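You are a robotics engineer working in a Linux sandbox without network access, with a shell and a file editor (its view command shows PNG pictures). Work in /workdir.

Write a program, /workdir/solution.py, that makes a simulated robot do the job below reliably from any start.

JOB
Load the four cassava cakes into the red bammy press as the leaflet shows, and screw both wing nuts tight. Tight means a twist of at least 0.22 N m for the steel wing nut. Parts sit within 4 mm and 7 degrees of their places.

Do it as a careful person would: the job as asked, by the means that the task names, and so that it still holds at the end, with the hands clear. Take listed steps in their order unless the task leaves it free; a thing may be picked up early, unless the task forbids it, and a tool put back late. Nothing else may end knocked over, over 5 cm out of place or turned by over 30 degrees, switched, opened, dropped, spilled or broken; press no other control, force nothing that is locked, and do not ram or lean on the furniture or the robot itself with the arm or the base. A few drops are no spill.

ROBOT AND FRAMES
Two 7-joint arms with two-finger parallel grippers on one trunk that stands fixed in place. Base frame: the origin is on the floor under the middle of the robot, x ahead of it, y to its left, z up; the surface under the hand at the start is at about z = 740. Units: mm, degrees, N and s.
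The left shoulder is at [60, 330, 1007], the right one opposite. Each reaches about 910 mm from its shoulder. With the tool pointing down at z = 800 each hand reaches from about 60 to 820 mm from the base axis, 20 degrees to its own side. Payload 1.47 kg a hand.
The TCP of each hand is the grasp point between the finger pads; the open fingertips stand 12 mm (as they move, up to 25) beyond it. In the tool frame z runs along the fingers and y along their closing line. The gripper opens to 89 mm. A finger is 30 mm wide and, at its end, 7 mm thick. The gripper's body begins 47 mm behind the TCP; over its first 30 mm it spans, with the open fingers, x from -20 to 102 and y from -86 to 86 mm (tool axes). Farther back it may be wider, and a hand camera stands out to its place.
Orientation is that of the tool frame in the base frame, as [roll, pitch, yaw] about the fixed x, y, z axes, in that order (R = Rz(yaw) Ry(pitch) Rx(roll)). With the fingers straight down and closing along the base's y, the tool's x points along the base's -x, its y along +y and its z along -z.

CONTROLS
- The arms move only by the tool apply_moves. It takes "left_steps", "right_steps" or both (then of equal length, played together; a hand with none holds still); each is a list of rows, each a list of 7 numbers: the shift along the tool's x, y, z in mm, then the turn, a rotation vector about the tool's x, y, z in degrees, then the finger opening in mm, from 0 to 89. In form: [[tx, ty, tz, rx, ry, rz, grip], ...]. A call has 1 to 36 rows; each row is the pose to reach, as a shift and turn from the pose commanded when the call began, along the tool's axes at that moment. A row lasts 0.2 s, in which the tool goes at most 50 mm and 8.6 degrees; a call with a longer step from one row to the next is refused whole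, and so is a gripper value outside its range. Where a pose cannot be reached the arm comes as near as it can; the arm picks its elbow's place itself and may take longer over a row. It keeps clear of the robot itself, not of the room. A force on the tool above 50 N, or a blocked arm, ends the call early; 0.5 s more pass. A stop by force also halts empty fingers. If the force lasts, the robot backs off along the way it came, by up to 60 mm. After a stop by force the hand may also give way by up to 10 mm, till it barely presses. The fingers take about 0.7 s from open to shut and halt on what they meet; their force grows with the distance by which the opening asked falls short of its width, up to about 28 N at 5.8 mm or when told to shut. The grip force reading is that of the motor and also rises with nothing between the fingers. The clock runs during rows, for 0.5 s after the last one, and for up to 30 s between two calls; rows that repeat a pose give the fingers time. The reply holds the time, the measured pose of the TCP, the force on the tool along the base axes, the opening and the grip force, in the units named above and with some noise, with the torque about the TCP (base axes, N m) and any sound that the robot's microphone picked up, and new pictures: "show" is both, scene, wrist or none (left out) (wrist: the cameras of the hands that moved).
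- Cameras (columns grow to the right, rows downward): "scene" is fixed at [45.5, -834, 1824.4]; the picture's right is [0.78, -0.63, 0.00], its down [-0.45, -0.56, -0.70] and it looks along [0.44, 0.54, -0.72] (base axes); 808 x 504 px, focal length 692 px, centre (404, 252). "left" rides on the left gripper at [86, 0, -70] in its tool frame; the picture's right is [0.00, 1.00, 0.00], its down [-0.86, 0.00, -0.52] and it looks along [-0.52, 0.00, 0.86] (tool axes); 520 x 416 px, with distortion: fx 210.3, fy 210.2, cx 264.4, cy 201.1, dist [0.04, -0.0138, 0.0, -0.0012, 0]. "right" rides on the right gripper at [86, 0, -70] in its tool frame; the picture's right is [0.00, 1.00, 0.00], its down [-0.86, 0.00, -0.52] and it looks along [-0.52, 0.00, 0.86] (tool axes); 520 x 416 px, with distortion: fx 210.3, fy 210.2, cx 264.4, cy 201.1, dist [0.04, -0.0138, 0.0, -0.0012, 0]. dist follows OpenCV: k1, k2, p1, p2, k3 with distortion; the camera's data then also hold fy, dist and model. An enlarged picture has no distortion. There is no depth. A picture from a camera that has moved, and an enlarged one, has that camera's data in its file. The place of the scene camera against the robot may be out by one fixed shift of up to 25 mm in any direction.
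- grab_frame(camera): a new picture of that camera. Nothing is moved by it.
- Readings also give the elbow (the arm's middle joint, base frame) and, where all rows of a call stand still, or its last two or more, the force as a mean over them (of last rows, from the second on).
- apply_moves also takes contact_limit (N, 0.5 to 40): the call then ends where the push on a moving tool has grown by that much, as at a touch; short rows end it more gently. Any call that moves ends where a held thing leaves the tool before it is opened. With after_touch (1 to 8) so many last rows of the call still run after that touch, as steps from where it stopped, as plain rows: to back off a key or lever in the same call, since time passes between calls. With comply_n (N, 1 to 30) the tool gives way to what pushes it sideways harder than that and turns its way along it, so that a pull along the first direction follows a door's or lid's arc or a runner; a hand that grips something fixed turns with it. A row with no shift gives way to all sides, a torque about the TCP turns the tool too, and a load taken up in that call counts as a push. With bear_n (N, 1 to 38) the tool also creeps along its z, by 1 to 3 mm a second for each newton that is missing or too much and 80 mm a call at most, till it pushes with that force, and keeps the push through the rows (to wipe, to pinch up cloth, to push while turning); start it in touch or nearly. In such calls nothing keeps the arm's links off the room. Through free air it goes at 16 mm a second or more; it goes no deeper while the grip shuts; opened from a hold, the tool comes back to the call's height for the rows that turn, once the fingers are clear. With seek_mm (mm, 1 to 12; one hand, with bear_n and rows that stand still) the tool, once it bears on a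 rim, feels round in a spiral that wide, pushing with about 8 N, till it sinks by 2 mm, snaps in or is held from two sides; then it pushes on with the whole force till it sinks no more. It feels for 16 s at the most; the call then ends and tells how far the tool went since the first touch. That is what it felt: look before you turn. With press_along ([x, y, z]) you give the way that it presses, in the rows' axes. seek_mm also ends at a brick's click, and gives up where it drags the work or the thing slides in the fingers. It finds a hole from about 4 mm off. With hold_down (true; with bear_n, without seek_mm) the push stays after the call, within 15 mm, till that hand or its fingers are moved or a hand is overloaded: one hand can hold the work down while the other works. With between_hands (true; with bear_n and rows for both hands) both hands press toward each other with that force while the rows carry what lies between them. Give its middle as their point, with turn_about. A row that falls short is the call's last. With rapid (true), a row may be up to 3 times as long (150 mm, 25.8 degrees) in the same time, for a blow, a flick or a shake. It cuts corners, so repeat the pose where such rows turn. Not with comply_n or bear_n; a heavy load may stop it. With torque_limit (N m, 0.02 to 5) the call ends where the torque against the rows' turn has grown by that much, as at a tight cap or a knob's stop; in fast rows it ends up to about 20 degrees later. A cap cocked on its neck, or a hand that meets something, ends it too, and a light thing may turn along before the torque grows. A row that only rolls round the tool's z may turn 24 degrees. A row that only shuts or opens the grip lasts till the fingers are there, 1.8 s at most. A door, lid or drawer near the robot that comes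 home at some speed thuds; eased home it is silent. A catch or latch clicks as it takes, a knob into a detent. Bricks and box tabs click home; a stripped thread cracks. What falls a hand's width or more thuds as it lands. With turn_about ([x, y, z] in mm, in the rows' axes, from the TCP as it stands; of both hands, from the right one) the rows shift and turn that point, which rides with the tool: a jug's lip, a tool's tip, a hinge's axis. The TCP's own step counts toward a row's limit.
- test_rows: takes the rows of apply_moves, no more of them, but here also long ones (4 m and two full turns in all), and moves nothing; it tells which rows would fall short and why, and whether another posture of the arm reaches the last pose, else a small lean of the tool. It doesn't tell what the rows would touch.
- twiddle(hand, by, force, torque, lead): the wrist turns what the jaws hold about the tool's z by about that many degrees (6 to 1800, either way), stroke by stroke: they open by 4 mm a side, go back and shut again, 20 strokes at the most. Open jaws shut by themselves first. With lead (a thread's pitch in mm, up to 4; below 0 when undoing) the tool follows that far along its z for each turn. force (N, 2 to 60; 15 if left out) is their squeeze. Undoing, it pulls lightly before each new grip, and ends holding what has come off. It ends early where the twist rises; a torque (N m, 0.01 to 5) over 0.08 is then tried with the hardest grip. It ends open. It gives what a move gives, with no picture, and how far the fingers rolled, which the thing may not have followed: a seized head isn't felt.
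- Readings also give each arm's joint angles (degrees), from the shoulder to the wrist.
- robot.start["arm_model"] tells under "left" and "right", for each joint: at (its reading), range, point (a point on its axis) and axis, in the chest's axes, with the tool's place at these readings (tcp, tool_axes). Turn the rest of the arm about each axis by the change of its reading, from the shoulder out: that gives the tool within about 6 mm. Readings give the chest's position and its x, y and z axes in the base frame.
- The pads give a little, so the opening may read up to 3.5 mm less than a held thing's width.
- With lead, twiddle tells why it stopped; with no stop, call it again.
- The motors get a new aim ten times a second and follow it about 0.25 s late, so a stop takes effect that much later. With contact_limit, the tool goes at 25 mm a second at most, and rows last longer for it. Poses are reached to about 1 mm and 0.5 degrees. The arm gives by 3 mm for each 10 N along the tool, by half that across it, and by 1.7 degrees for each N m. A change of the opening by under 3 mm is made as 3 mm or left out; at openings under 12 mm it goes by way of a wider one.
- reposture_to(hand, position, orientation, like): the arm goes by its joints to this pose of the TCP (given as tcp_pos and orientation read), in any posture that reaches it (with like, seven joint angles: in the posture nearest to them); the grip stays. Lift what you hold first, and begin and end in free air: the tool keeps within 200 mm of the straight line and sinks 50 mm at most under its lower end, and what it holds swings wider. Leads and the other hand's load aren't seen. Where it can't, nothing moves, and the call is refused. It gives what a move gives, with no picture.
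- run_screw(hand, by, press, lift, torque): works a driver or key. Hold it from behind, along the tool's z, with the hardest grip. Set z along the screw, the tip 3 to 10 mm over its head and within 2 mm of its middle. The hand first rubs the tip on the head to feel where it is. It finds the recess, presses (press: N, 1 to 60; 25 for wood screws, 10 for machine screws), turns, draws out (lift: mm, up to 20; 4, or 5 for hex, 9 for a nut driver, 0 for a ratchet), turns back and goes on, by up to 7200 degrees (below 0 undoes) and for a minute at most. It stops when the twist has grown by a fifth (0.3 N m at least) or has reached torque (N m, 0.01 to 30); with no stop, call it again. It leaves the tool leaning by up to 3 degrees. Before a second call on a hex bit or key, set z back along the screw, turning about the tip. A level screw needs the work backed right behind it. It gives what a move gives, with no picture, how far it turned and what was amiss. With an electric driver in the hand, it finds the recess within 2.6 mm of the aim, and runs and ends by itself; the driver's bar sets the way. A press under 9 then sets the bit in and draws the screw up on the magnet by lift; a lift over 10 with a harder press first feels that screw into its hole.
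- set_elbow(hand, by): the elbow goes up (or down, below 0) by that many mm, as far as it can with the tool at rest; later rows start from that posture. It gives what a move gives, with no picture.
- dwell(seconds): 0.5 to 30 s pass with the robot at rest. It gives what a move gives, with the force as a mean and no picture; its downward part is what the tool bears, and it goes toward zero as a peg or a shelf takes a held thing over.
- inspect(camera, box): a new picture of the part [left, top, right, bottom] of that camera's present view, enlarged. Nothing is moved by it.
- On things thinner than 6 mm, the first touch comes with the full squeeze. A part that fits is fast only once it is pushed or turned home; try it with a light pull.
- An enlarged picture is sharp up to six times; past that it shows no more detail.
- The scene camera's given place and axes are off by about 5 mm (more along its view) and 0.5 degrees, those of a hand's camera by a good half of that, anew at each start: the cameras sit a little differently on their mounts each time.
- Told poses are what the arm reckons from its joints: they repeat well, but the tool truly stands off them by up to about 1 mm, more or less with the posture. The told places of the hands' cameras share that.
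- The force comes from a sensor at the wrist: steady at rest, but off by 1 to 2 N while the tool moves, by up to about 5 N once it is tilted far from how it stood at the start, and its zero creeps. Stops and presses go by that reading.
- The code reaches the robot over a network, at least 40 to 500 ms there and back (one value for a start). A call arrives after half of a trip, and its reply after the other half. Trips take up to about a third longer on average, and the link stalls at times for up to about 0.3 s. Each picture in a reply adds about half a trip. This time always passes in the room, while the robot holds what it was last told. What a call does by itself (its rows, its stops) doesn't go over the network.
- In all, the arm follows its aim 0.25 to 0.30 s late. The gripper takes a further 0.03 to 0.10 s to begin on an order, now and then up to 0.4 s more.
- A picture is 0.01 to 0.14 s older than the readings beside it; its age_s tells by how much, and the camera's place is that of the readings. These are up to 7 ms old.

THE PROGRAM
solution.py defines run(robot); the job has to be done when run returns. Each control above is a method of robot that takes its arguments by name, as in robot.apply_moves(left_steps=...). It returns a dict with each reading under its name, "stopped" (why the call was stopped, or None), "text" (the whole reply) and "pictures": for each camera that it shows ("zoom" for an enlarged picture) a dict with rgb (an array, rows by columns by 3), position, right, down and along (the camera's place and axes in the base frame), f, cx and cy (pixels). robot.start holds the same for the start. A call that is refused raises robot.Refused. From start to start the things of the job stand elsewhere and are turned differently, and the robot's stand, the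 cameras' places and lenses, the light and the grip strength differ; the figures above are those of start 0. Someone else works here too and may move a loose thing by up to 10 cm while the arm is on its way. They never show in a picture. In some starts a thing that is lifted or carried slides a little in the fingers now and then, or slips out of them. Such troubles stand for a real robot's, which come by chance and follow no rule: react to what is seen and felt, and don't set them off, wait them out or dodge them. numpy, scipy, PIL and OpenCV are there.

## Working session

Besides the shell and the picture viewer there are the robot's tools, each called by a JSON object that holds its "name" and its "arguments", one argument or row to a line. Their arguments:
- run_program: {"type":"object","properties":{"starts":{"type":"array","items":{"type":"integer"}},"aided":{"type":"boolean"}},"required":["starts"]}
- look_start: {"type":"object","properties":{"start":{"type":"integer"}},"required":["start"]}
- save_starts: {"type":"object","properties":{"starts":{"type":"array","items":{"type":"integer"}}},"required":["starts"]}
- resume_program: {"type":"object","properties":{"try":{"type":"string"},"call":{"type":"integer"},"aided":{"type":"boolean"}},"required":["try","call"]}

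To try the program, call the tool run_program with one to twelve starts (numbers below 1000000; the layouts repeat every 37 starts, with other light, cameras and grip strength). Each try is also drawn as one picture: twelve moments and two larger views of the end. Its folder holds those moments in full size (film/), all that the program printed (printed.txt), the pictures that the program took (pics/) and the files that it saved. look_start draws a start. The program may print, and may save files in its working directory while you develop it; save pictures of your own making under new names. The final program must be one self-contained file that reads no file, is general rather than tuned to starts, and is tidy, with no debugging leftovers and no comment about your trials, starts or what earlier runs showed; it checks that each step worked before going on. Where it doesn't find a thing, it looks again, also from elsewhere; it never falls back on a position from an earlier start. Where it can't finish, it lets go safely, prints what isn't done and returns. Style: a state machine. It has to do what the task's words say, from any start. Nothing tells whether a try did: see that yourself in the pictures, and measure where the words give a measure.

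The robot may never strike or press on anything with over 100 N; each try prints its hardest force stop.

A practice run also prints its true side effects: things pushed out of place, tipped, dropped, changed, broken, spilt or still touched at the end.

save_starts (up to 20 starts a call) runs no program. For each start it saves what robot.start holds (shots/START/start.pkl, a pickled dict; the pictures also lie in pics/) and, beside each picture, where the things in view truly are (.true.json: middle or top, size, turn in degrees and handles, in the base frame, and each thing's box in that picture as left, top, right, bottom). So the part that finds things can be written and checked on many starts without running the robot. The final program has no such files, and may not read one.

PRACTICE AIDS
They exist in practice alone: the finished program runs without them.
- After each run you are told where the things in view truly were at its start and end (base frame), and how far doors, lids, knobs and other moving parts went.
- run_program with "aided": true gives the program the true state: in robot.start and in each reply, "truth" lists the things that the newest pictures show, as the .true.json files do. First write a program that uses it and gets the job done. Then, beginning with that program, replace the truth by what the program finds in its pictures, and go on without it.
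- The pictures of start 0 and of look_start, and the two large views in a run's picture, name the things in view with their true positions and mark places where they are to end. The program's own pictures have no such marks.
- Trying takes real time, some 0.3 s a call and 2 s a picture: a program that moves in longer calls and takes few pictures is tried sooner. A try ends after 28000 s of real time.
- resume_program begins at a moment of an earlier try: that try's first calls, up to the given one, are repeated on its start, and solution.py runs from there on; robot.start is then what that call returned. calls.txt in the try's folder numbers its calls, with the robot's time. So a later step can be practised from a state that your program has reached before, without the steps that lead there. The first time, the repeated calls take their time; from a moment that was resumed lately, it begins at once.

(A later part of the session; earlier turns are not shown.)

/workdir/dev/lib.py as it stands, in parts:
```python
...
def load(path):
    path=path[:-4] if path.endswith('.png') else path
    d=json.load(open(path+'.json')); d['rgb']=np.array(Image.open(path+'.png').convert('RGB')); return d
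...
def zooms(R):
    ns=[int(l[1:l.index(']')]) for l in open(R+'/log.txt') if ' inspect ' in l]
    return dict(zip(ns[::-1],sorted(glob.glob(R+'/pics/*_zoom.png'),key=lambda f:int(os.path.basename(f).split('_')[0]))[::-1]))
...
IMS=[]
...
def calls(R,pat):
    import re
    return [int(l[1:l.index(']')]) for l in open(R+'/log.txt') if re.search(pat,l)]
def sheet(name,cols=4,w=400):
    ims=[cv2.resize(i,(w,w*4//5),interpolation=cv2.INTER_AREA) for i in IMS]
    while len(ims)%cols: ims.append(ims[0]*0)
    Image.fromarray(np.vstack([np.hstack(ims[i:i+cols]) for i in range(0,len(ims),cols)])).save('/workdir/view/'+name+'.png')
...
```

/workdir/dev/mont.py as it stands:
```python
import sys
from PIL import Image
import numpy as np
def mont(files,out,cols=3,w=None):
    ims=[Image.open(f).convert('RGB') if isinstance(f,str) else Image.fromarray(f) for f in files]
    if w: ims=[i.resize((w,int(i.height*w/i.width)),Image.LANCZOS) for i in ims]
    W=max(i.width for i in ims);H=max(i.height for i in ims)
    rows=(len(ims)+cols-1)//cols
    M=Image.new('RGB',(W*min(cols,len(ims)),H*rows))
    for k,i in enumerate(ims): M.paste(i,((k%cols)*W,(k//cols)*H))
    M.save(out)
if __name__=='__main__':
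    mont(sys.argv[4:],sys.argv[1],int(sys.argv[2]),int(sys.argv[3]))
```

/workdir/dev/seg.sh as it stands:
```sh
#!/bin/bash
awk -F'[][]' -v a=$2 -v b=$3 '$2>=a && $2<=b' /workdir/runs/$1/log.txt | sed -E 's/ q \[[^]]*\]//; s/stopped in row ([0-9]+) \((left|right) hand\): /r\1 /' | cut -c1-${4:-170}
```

```bash
cd /workdir; dev/seg.sh 028_start129 108 140 200; sed -n 108,135p runs/028_start129/calls.txt | cut -c1-260
```

```text
[108] r apply 2  t235 [594.1, -311.9, 832.5] [-179.3, 0.1, 100.1] F [0.0, 0.7, 0.2] op 37.0 38.2 2.7 
[109] r apply 15 {'contact_limit': 2.5} t238 [593.8, -312.0, 822.3] [-179.3, 0.1, 100.1] F [0.0, 0.1, 0.0] op 37.0 38.2 2.1 
[109] # lowered: off [-0.01 -0.15  0.08] lift 28.9
[109] == release real 281
[110] r apply 1  t239 [593.6, -312.0, 822.3] [-179.7, -0.2, 100.1] F [0.0, 0.2, 0.0] op 50.0 49.9 0.1 
[111] r apply 9  t242 [593.3, -311.8, 882.3] [-179.8, -0.2, 100.1] F [0.1, 0.4, 0.4] op 50.0 49.9 0.1 
[111] == check real 284
[112] r inspect [198, 131, 328, 235]
[112] # target 0.9 185 [0.05 0.39 0.23]
[112] # in slot cake 0 1.0 42 [-1.32 -1.33 -0.4 ] lean 0.2
[112] == choose real 284
[112] # move cake right 2 17 [ 609.15 -480.57  755.  ] 0 tilt 0 0
[112] == fetch real 284
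[113] r apply 15  t246 [610.7, -480.9, 847.5] [-179.8, 0.1, 60.1] F [0.0, 0.4, 0.3] op 56.0 56.2 0.1 
[114] r inspect [126, 84, 396, 300]
[114] # pick shift [-1.96  0.4   0.  ] [-0.  0.  0.] gap 8.9
[115] r apply 3  t249 [606.2, -480.2, 818.3] [179.9, 0.2, 60.1] F [0.2, 0.4, 0.0] op 56.0 56.2 0.1 
[116] r apply 2  t250 [607.8, -480.2, 819.3] [179.9, 0.2, 60.2] F [0.0, 0.4, -0.1] op 56.0 56.2 0.1 
[117] r apply 11 {'contact_limit': 6} t252 [606.2, -479.5, 776.7] [180.0, -0.2, 59.6] F [-0.2, 0.1, 0.2] op 56.0 56.2 0.0 
[118] r apply 3  t254 [606.2, -479.5, 776.7] [180.0, -0.2, 59.6] F [0.1, 0.3, 0.1] op 45.0 44.9 0.0 
[119] r apply 3  t255 [606.2, -479.5, 776.8] [180.0, -0.2, 59.6] F [-0.1, 0.1, 0.3] op 41.0 41.3 0.5 
[120] r apply 3  t257 [606.3, -479.5, 777.1] [179.9, -0.2, 59.6] F [-0.1, 0.2, 1.0] op 37.0 38.2 2.5 
[120] == carry real 296
[121] r apply 20  t262 [593.9, -179.9, 855.1] [180.0, -0.2, 90.2] F [0.1, 0.0, 0.0] op 37.0 38.2 2.3 
[121] == set_in real 302
[122] r inspect [152, 146, 372, 322]
[122] # held 0.89 91 [-0.12  0.56 -0.08] lean 0.2
[122] # target 0.86 161 [0.2  0.22 0.4 ]
[123] r apply 5  t264 [593.8, -179.2, 833.4] [-179.8, 0.1, 90.1] F [0.4, 0.1, 0.3] op 37.0 38.2 2.3 
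[124] r apply 17 {'contact_limit': 2.5} t268 [594.0, -179.6, 821.7] [-179.6, -0.3, 90.2] F [0.4, 0.2, -0.4] op 37.0 38.2 2.0 
[124] # lowered: off [-0.   -0.42 -0.41] lift 29.1
[124] == release real 308
[125] r apply 1  t269 [594.1, -179.6, 821.7] [-179.6, -0.3, 90.2] F [0.3, 0.1, 0.2] op 50.0 49.9 0.0 
[126] r apply 9  t271 [593.8, -179.5, 881.4] [-179.7, -0.3, 90.2] F [-0.2, 0.4, 0.2] op 50.0 49.9 0.2 
[126] == check real 311
[127] r inspect [198, 132, 328, 236]
[127] # target 0.6 183 [-0.62 -1.76  0.36]
[127] # in slot cake 2 0.4 47 [-0.63 -2.1   0.12] lean 0.2
[127] == nudge real 312
[128] r apply 9  t274 [593.6, -181.6, 836.6] [-179.8, 0.0, 50.2] F [0.3, 0.1, 0.4] op 0.0 0.0 21.3 
[129] r apply 2  t275 [594.1, -180.8, 836.6] [179.7, 0.0, 49.8] F [0.1, 0.1, 0.1] op 0.0 0.0 21.8 
[130] r apply 2  t276 [593.5, -181.2, 836.6] [-179.8, 0.0, 50.3] F [0.1, 0.2, 0.5] op 0.0 0.0 21.1 
[131] r apply 36 {'contact_limit': 4} t281 [593.8, -180.8, 824.3] [-179.8, 0.0, 49.8] F [-0.1, 0.6, 1.0] op 0.0 0.0 21.6 r23 the force on the tool changed by as much as was asked; the commanded pose n
[131] # nudged: left 18.7
[132] r apply 5  t283 [593.9, -182.0, 861.7] [-179.9, -0.1, 50.3] F [-0.1, 0.1, 0.1] op 0.0 0.0 21.5 
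[133] r apply 1  t284 [593.5, -181.6, 861.6] [179.7, -0.1, 50.3] F [-0.1, 0.0, 0.3] op 70.0 69.8 0.0 
[134] r inspect [186, 135, 336, 255]
[134] # target 0.59 184 [ 0.59 -0.38  0.54]
[134] # in slot cake 2 0.49 43 [-0.63 -2.02  0.05] lean 0.2
[134] == search real 323
[135] r apply 4  t286 [590.2, -187.5, 905.6] [-179.9, 0.2, 55.6] F [0.1, 0.1, 0.2] op 89.0 88.9 0.1 
[136] r inspect [117, 46, 407, 278]
[136] # target 0.89 178 [ 0.11 -0.66  0.45]
[136] # in slot cake 1 0.16 32 [2. 0. 0.] lean 0.0
[136] # target 0.67 186 [0.66 0.03 1.29]
[136] # in slot cake 2 0.38 40 [ 2.23 -0.9   0.42] lean 0.1
[136] == nudge real 325
[137] r apply 5  t289 [594.6, -181.8, 836.4] [-179.7, 0.0, 49.9] F [0.2, 0.3, 0.4] op 0.0 0.0 23.1 
[138] r apply 2  t290 [595.4, -181.0, 836.5] [179.8, 0.0, 49.9] F [0.3, 0.1, 0.2] op 0.0 0.0 22.4 
[139] r apply 2  t291 [594.6, -181.8, 836.7] [179.8, 0.0, 49.9] F [0.1, 0.2, 0.2] op 0.0 0.0 23.5 
[140] r apply 2  t292 [595.5, -181.8, 836.7] [-179.7, 0.0, 49.9] F [0.1, 0.2, 0.0] op 0.0 0.0 21.7 
108 234.6 s apply_moves
109 238.2 s apply_moves
110 239.2 s apply_moves
111 241.7 s apply_moves
112 241.8 s inspect
113 245.9 s apply_moves
114 246.0 s inspect
115 248.6 s apply_moves
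116 249.6 s apply_moves
117 252.4 s apply_moves
118 253.9 s apply_moves
119 255.1 s apply_moves
120 256.6 s apply_moves
121 261.6 s apply_moves
122 261.7 s inspect
123 263.5 s apply_moves
124 267.6 s apply_moves
125 268.6 s apply_moves
126 271.1 s apply_moves
127 271.2 s inspect
128 274.2 s apply_moves
129 275.3 s apply_moves
130 276.3 s apply_moves
131 281.4 s apply_moves
132 283.1 s apply_moves
133 284.5 s apply_moves
134 284.6 s inspect
135 286.5 s apply_moves
```

```bash
cd /workdir; cat dev/lib.py | head -80; ls runs/028_start129/dbg | head -60; grep -n "cake" src/a_head.py src/b_shapes.py src/f_plan.py src/d_world.py
```

```text
import glob,json,pickle,sys,time
import numpy as np
from PIL import Image
np.set_printoptions(precision=2,suppress=True,linewidth=200)
for _f in sorted(glob.glob('/workdir/src/*.py')): exec(compile(open(_f).read(),_f,'exec'))
sys.path.insert(0,'/workdir/dev')
from mont import mont
def load(path):
    path=path[:-4] if path.endswith('.png') else path
    d=json.load(open(path+'.json')); d['rgb']=np.array(Image.open(path+'.png').convert('RGB')); return d
def overlay(v,shape,pose,im=None,col=(0,255,0),k=1,screens=()):
    im=cv2.resize(v.rgb,None,fx=k,fy=k,interpolation=cv2.INTER_CUBIC) if im is None else im
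    P,_=v.visible(shape,pose,screens)
    for u in (v.project(pose(P))+.5)*k-.5: cv2.circle(im,(int(u[0]*16),int(u[1]*16)),14,col,-1,cv2.LINE_AA,4)
    return im
import harness; harness.NS=globals()
def zooms(R):
    ns=[int(l[1:l.index(']')]) for l in open(R+'/log.txt') if ' inspect ' in l]
    return dict(zip(ns[::-1],sorted(glob.glob(R+'/pics/*_zoom.png'),key=lambda f:int(os.path.basename(f).split('_')[0]))[::-1]))
def state_before(R,n):
    fs=[f for f in sorted(glob.glob(R+'/st/*.pkl'),key=os.path.getmtime) if int(os.path.basename(f).split('_')[0])<n]
    return harness.restore(fs[-1])[0]
def viewof(R,n,job=None):
    job=job or state_before(R,n); pic=load(zooms(R)[n]); pose=None
    import re
    name=None
    for l in open(R+'/log.txt'):
        k=int(l[1:l.index(']')])
        if k==n and ' inspect ' in l: name=l.split()[1]
    for l in open(R+'/log.txt'):
        k=int(l[1:l.index(']')])
        m=re.match(r'\[\d+\] '+name+r' .* t\d+ (\[.*?\]) (\[.*?\]) F .* op \S* (\S+) ',l)
        if m and k<n: pose=Pose(eval(m[1]),Rotation.from_euler('xyz',eval(m[2]),degrees=True).as_matrix()); op=float(m[3])
    h=[h for h in job.hands if h.name[0]==name][0]
    v=View(pic,h.correction,[(Shape(finger_solids(op)+PALM),pose)]); v.tool=pose; v.opening=op
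    return v
import os
class Stop(Exception): pass
IMS=[]
def note(*a): print('   ',*a)
def draw(v,shape,pose,screens=(),again=False):
    im=overlay(v,shape,pose,IMS.pop() if again and IMS else None,(0,255,255) if again else (0,255,0),1,screens); IMS.append(im)
def readings_at(R,n):
    import re
    out={}
    for l in open(R+'/log.txt'):
        m=re.match(r'\[(\d+)\] ([lr]) .* t\d+ (\[.*?\]) (\[.*?\]) F .* op \S* (\S+) (\S+) q (\[.*?\])',l)
        if m and int(m[1])<n:
            h='left' if m[2]=='l' else 'right'
            out.update({h+'_tcp_pos':eval(m[3]),h+'_orientation':eval(m[4]),h+'_opening':float(m[5]),h+'_gripper_force':float(m[6]),h+'_joint angles':eval(m[7])})
    return out
def mock(R,n):
    """the job as it was before inspect call n; inspect gives the saved pictures, a move raises Stop"""
    job=state_before(R,n); Z=zooms(R); k=[n]
    class Rb:
        Refused=KeyError
        def inspect(s,**kw):
            if k[0] not in Z: raise Stop()
            k[0]+=1; return {'pictures':{'zoom':load(Z[k[0]-1])}}
        def apply_moves(s,**kw): raise Stop()
    job.robot=Rb()
    for h in job.hands: h.robot=job.robot
    job.hands[0].readings.update(readings_at(R,n))
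    return job
def calls(R,pat):
    import re
    return [int(l[1:l.index(']')]) for l in open(R+'/log.txt') if re.search(pat,l)]
def sheet(name,cols=4,w=400):
    ims=[cv2.resize(i,(w,w*4//5),interpolation=cv2.INTER_AREA) for i in IMS]
    while len(ims)%cols: ims.append(ims[0]*0)
    Image.fromarray(np.vstack([np.hstack(ims[i:i+cols]) for i in range(0,len(ims),cols)])).save('/workdir/view/'+name+'.png')
def job_from_log(R,n):
    """a stand-in job (no st/ files): corrections and press from the log, parts from truth.txt"""
    import re,types
    w=World(); hands=[]
    for l in open(R+'/log.txt'):
        m=re.match(r'\[\d+\] # calibrated (\w+) \w+ \[(.*?)\] \[(.*?)\]',l)
        if m: hands.append(types.SimpleNamespace(name=m[1],correction=np.array(m[2].split(),float))); p=np.array(m[3].split(),float)
    w.fixtures['press']=Pose(p,about_z(90.)); w.fixtures['leaflet']=Pose(p+(203,0,0),about_z(-90.))
    T={int(l.split()[0]):eval(l.split(' ',1)[1]) for l in open(R+'/truth.txt')}
039.jpg
044.jpg
049.jpg
051.jpg
059.jpg
067.jpg
069.jpg
074.jpg
082.jpg
085.jpg
091.jpg
096.jpg
099.jpg
106.jpg
112.jpg
114.jpg
122.jpg
127.jpg
134.jpg
136.jpg
144.jpg
146.jpg
151.jpg
153.jpg
159.jpg
161.jpg
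163.jpg
171.jpg
176.jpg
178.jpg
185.jpg
190.jpg
198.jpg
204.jpg
211.jpg
219.jpg
221.jpg
223.jpg
229.jpg
236.jpg
244.jpg
249.jpg
256.jpg
264.jpg
269.jpg
272.jpg
274.jpg
283.jpg
285.jpg
293.jpg
295.jpg
303.jpg
305.jpg
313.jpg
315.jpg
318.jpg
320.jpg
322.jpg
324.jpg
src/a_head.py:1:"""Loads four cassava cakes into the bammy press and screws both wing nuts tight.
src/a_head.py:3:The order is the leaflet's: rings, cakes, plungers, bar, wing nuts. Every part is found
src/b_shapes.py:102:def cake_shape(squeeze=1.0):
src/b_shapes.py:103:    """A cake; between the fingers it is narrower along its y."""
src/b_shapes.py:154:    "cake": cake_shape(),
src/b_shapes.py:155:    "squeezed cake": cake_shape(0.91),
src/b_shapes.py:156:    "cake top": Shape([drum(19.5, 0, 22)], [circle(19.45, 22)]),
src/f_plan.py:4:HOLD = {"ring": (24, 10, 51), "cake": (17, 9, 42), "plunger": (31, 17, 22), "bar": (11, 2, 34), "nut": (16.5, 4, 39.5)}
src/f_plan.py:6:FINGER_FLOOR = {"ring": 769.0, "cake": 798.0, "plunger": 798.0, "bar": 823.0, "nut": 842.0}
src/f_plan.py:56:        height, lowest, width = {"ring": (18, 12, 51), "cake": (11, 9, 42), "plunger": (33, 2, 22)}[kind]
src/d_world.py:3:COUNT = {"ring": 4, "cake": 4, "plunger": 4, "bar": 1, "nut": 2}
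src/d_world.py:5:FOOT = {"ring": PLATE_TOP, "cake": PLATE_TOP, "plunger": 782.0, "bar": 822.0, "nut": 846.6}
src/d_world.py:6:RIM = {"ring": RIM_TOP, "cake": 796.0, "plunger": 796.0, "bar": STUD_TOP, "nut": STUD_TOP}
src/d_world.py:8:FALLEN = {"ring": ((90, 0),), "cake": ((90, 0),), "plunger": ((90, 0), (111, 0)),
src/d_world.py:79:    if kind == "cake" and np.median(view.field("colour")[covered]) < 0.95:
src/d_world.py:82:    low, high = {"plunger": (1.35, 9), "cake": (0.85, 1.6), "nut": (0.6, 1.45)}.get(kind, (0, 99))
src/d_world.py:112:    """A ring, cake, plunger, bar or nut; slot is its place in the press once it sits there."""
src/d_world.py:218:        ring = self.seated("ring").get(slot) if kind in ("cake", "plunger") else None
src/d_world.py:234:        if kind in ("cake", "plunger"):
src/d_world.py:236:        shape, seat = SHAPES["cake top" if kind == "cake" else kind], self.slot_pose(kind, slot)
src/d_world.py:240:        play = 2.5 if kind in ("cake", "plunger") else 4.5
src/d_world.py:246:        needed = {"cake": 0.82, "bar": FAIR_FIT}.get(kind, 0.6)
src/d_world.py:247:        if square and fit.quality > needed and fit.count > 20 and (kind != "cake" or self.filled(view, slot)):
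src/d_world.py:265:            turns = turns or range(0, 180 if kind in ("ring", "cake") else 360, 15)
src/d_world.py:370:        rounds = [([("ring", False), ("cake", False), ("plunger", False)], 0.78),
src/d_world.py:372:                  ([(kind, True) for kind in ("ring", "cake", "plunger") if kind in self.missing()], 0.7)]
src/d_world.py:388:        leans = np.arange(0, 91 if kind in ("ring", "cake") else 181, 22.5)
src/d_world.py:392:        for level in (TABLE + 4, PLATE_TOP + 3, RIM["cake"], FOOT["bar"] + 18):
src/d_world.py:405:        if kind in ("ring", "cake") and pose.lean > 90:
```

```bash
cd /workdir; cat > tmp_a.py <<'E'
import sys; sys.path.insert(0,'dev')
from lib import *
for R,ns in (('runs/028_start129',(122,127,134,136)),('runs/028_start113',None),('runs/028_start124',None)):
    Z=zooms(R)
    if ns is None:
        n=calls(R,'== nudge')[0]
        ks=sorted(Z); i=ks.index(n); ns=ks[i-1:i+3]
    print(R,ns)
    for n in ns: IMS.append(load(Z[n])['rgb'])
sheet('wedge1',4,450)
E
python tmp_a.py; sed -n 95,112p src/b_shapes.py; sed -n 1,135p src/f_plan.py
```

```text
runs/028_start129 (122, 127, 134, 136)
runs/028_start113 [120, 128, 136, 138]
runs/028_start124 [171, 179, 187, 189]
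        corners = (wing * (side, 1))[::side]
        solids.append(prism(corners, -2.2, 2.2, axes=(0, 2, 1)))
        edges += [segment((a[0], y, a[1]), (b[0], y, b[1]))
                  for a, b in zip(corners, corners[1:]) for y in (-2.05, 2.05)]
    return Shape(solids, edges, [(9.0, 0, 12)])


def cake_shape(squeeze=1.0):
    """A cake; between the fingers it is narrower along its y."""
    scale, outline = np.array([1.0, squeeze, 1.0]), toward(np.arange(0.0, 360.0, 15.0))
    solids = [prism((outline * radius * scale)[:, :2], low, 22 - low) for radius, low in ((21, 1.5), (19.5, 0))]
    circles = (circle(19.45, 22), circle(19.45, 0), circle(20.9, 1.5))
    return Shape(solids, [(points * scale, unit(tangents * scale)) for points, tangents in circles],
                 [(20.9, 1.5, 20.5)] if squeeze == 1 else ())


def bar_shape():
    edges = rectangle(172, 17, 0, 1, 5.0) + rectangle(172, 17, 18, 1, 5.0) + [circle(5.0, 18, x) for x in STUDS]
# ---------------------------------------------------------------- planning

# Of an upright part: the height of the grip on it, the least height of the fingertips, its width.
HOLD = {"ring": (24, 10, 51), "cake": (17, 9, 42), "plunger": (31, 17, 22), "bar": (11, 2, 34), "nut": (16.5, 4, 39.5)}
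# How low the fingertips may go when a part is set in.
FINGER_FLOOR = {"ring": 769.0, "cake": 798.0, "plunger": 798.0, "bar": 823.0, "nut": 842.0}
TILTS = (0, 5, -5, 10, -10, 20, -20, 30, -30, 38, -38, 45, -45)
ALL_ROUND = np.arange(0.0, 360.0, 10.0)
HOVER = 70.0
# Grips on a lying nut: the closing line's angle to the wings, its cost, the steepest tilt.
NUT_HOLDS = [(0, 0, 45), (90, 60, 10)] + [(side * angle, cost, steepest) for side in (1, -1) for angle, cost, steepest
                                          in ((17, 30, 45), (33, 25, 45), (50, 90, 45), (70, 110, 30))]
LAST_RESORT = 300

# How the tool may lean when it puts a part down: forward or back, and to the side.
LEANINGS = np.array(list(product(np.arange(-58.0, 48, 5), (0, 8, -8, 16, -16, 24, -24))))
LEANING_AXES = turn(LEANINGS[:, 1:] * (1, 0, 0)) @ tool_axes(0.0, LEANINGS[:, 0])

Hold = namedtuple("Hold", "cost point across width lowest steepest shifts tilt_cost", defaults=[(0, 8, -8), 0.5])
Grip = namedtuple("Grip", "cost tool width")
Goal = namedtuple("Goal", "cost pose turns slot")
Move = namedtuple("Move", "cost hand part width opening pick place slot")


def grip_pose(point, yaw, tilt, lowest, width):
    """The tool pose whose pads close on the point with their lowest corner at this height."""
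    R = tool_axes(yaw, float(tilt))
    sine, cosine, height = abs(R[2, 0]), -R[2, 2], point[2] - lowest
    behind = max(min(5, 0.65 * height, height / (sine + cosine)), (height - PAD_HALF * sine) / cosine)
    aside = PAD_HALF - (height - behind * cosine) / sine if tilt else 0.0
    return Pose(point + (behind - fingertip(width)) * R[:, 2] + aside * np.sign(R[2, 0]) * R[:, 0], R)


def lowest_finger(tool, width):
    return tool([(x * PAD_HALF, y * (width / 2 + 9), fingertip(width)) for x in (1, -1) for y in (1, -1)])[:, 2].min()


def is_round(kind, pose):
    """Whether the part looks the same from all sides."""
    return kind not in ("nut", "bar") and pose.lean < 12


def holds(kind, pose):
    """Where the fingers can close on a part that lies at this pose."""
    if pose.lean < 25:
        height, lowest, width = HOLD[kind]
        if kind == "bar":
            return [Hold(x / 4, (side * x, 0, height), (0, -side, 0), width, lowest, 40, (0,))
                    for x in (30, 50, 70) for side in (1, -1)]
        across = (1, 0, 0) if kind == "nut" or is_round(kind, pose) else np.cross(UP, pose.R[2])
        found = [Hold(0, (0, 0, height), across, width, lowest, 45)]
        if kind == "nut":
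            found += [Hold(20 + abs(angle), (0, 0, 8), toward(90.0 + angle), 18, 2, 30) for angle in (0, 15, -15)]
        return found
    if kind != "nut":
        height, lowest, width = {"ring": (18, 12, 51), "cake": (11, 9, 42), "plunger": (33, 2, 22)}[kind]
        return [Hold(0, (0, 0, height), np.cross(UP, pose.R[2]), width, lowest, 45)]
    return nut_holds(pose)


def roll_of(pose):
    """To which side a lying nut has rolled onto a wing; 0 if its wings are level."""
    return int(np.sign(pose.R[2, 0]) * (abs(pose.R[2, 0]) > 0.19))


def nut_holds(pose):
    """Where the fingers can close on a nut that lies on its side, by their angle to its wings."""
    found, corners = [], SHAPES["nut"].corners * (1, 0, 1)
    foot, rolled = pose(SHAPES["nut"].corners)[:, 2].min(), roll_of(pose)
    for angle, cost, steepest in NUT_HOLDS:
        # A wing tip that lies on the table gives a finger no hold; the slanted edge under it does.
        cost += LAST_RESORT * (rolled != 0 and angle not in (-33 * rolled, 90))
        across = turn([0, angle, 0])[:, 0]
        span = corners @ across
        ends = np.array([corners[np.abs(span - end) < 0.3].mean(0) for end in (span.min(), span.max())])
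        heights = pose(ends)[:, 2] - foot
        low = heights.min() < 7
        point = ends.mean(0) - pose.R[2] * (heights.mean() - max(4.2, heights.min()))
        found.append(Hold(cost, point, across, np.ptp(span), 0.2 if low else 1.5, steepest,
                          (0, 5, -5) if abs(angle) < 45 else (0,), 2.5 if low else 0.9))
    return found


def grips(kind, pose):
    """Ways to hold a part, the cheapest first."""
    found, foot = [], pose(SHAPES[kind].corners)[:, 2].min()
    ways = (-90,) if kind == "bar" or is_round(kind, pose) else (-90, 90)
    for hold, way, tilt in product(holds(kind, pose), ways, TILTS):
        if abs(tilt) <= hold.steepest:
            yaw, cost = heading(pose.R @ hold.across) + way, hold.tilt_cost * abs(tilt)
            tool = grip_pose(pose(hold.point), yaw, tilt, foot + hold.lowest, hold.width)
            for shift in hold.shifts if abs(tilt) <= 10 else (0,):
                found.append(Grip(hold.cost + cost + 0.3 * shift ** 2,
                                  pose.inverse() @ tool.shifted(shift * toward(yaw)), hold.width))
    return sorted((grip for grip in found if kind != "bar" or sees_hole(pose @ grip.tool, pose)), key=lambda grip: grip.cost)


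def sees_hole(tool, bar):
    """Whether the hand's camera sees the bar out to beyond its nearer hole."""
    end = bar((np.sign(bar.local(tool.p)[0]) * (STUDS[1] + 14), 0, 18))
    there = (tool @ Pose(CAMERA_PLACE, CAMERA_AXES)).local(end)
    return there[2] > 0 and there[1] / there[2] * CAMERA_FOCAL + CAMERA_CENTRE[1] > 15


class Planner:
    """Chooses the hand, the grip and the goal for the next part."""

    def __init__(self, world, hands):
        self.world, self.hands = world, hands
        self.spoilt, self.known = [], {}

    def stances(self, hand, tool, pivot, turns, opening, without=None):
        """The tool pose turned round a pivot: what each turn costs (inf if it cannot be), and the poses."""
        key = (hand.name, np.r_[tool.p, pivot, 100 * tool.R.ravel(), len(turns), opening].round().tobytes())
            positions, axes = pivot + about_z(turns) @ (tool.p - pivot), about_z(turns) @ tool.R
            above = np.maximum(positions + 50 * UP, np.minimum(positions + 105 * UP, positions * (1, 1, 0) + 925 * UP))
            slack = np.minimum(hand.slack(positions, axes), hand.slack(above, axes))
            costs = np.where(slack > 0, 0.4 * np.maximum(0, 25 - slack), np.inf)
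            reached = np.flatnonzero(slack > 0)
            if len(reached):
                around, above = hand.gaps(positions[reached], axes[reached], opening, without)
                costs[reached] += np.sqrt((np.maximum(0, 8 - around) ** 2).sum(1))
                costs[reached[(around.min(1) < 1.2) | (above.min(1) < 0.5)]] = np.inf
            for pose in self.spoilt:
                costs += 40 * ((flat_norm(positions - pose.p) < 25) & (angle_between(axes[..., 0], pose.R[:, 0]) < 28))
            self.known[key] = costs, positions, axes

    def best_move(self, part, pose, goals):
        """The cheapest move of a part that lies at this pose to one of goals(grip)."""
        best = None
        turns = ALL_ROUND if is_round(part.kind, pose) else np.zeros(1)
        key = np.r_[pose.p, pose.R.ravel()].tobytes()
```

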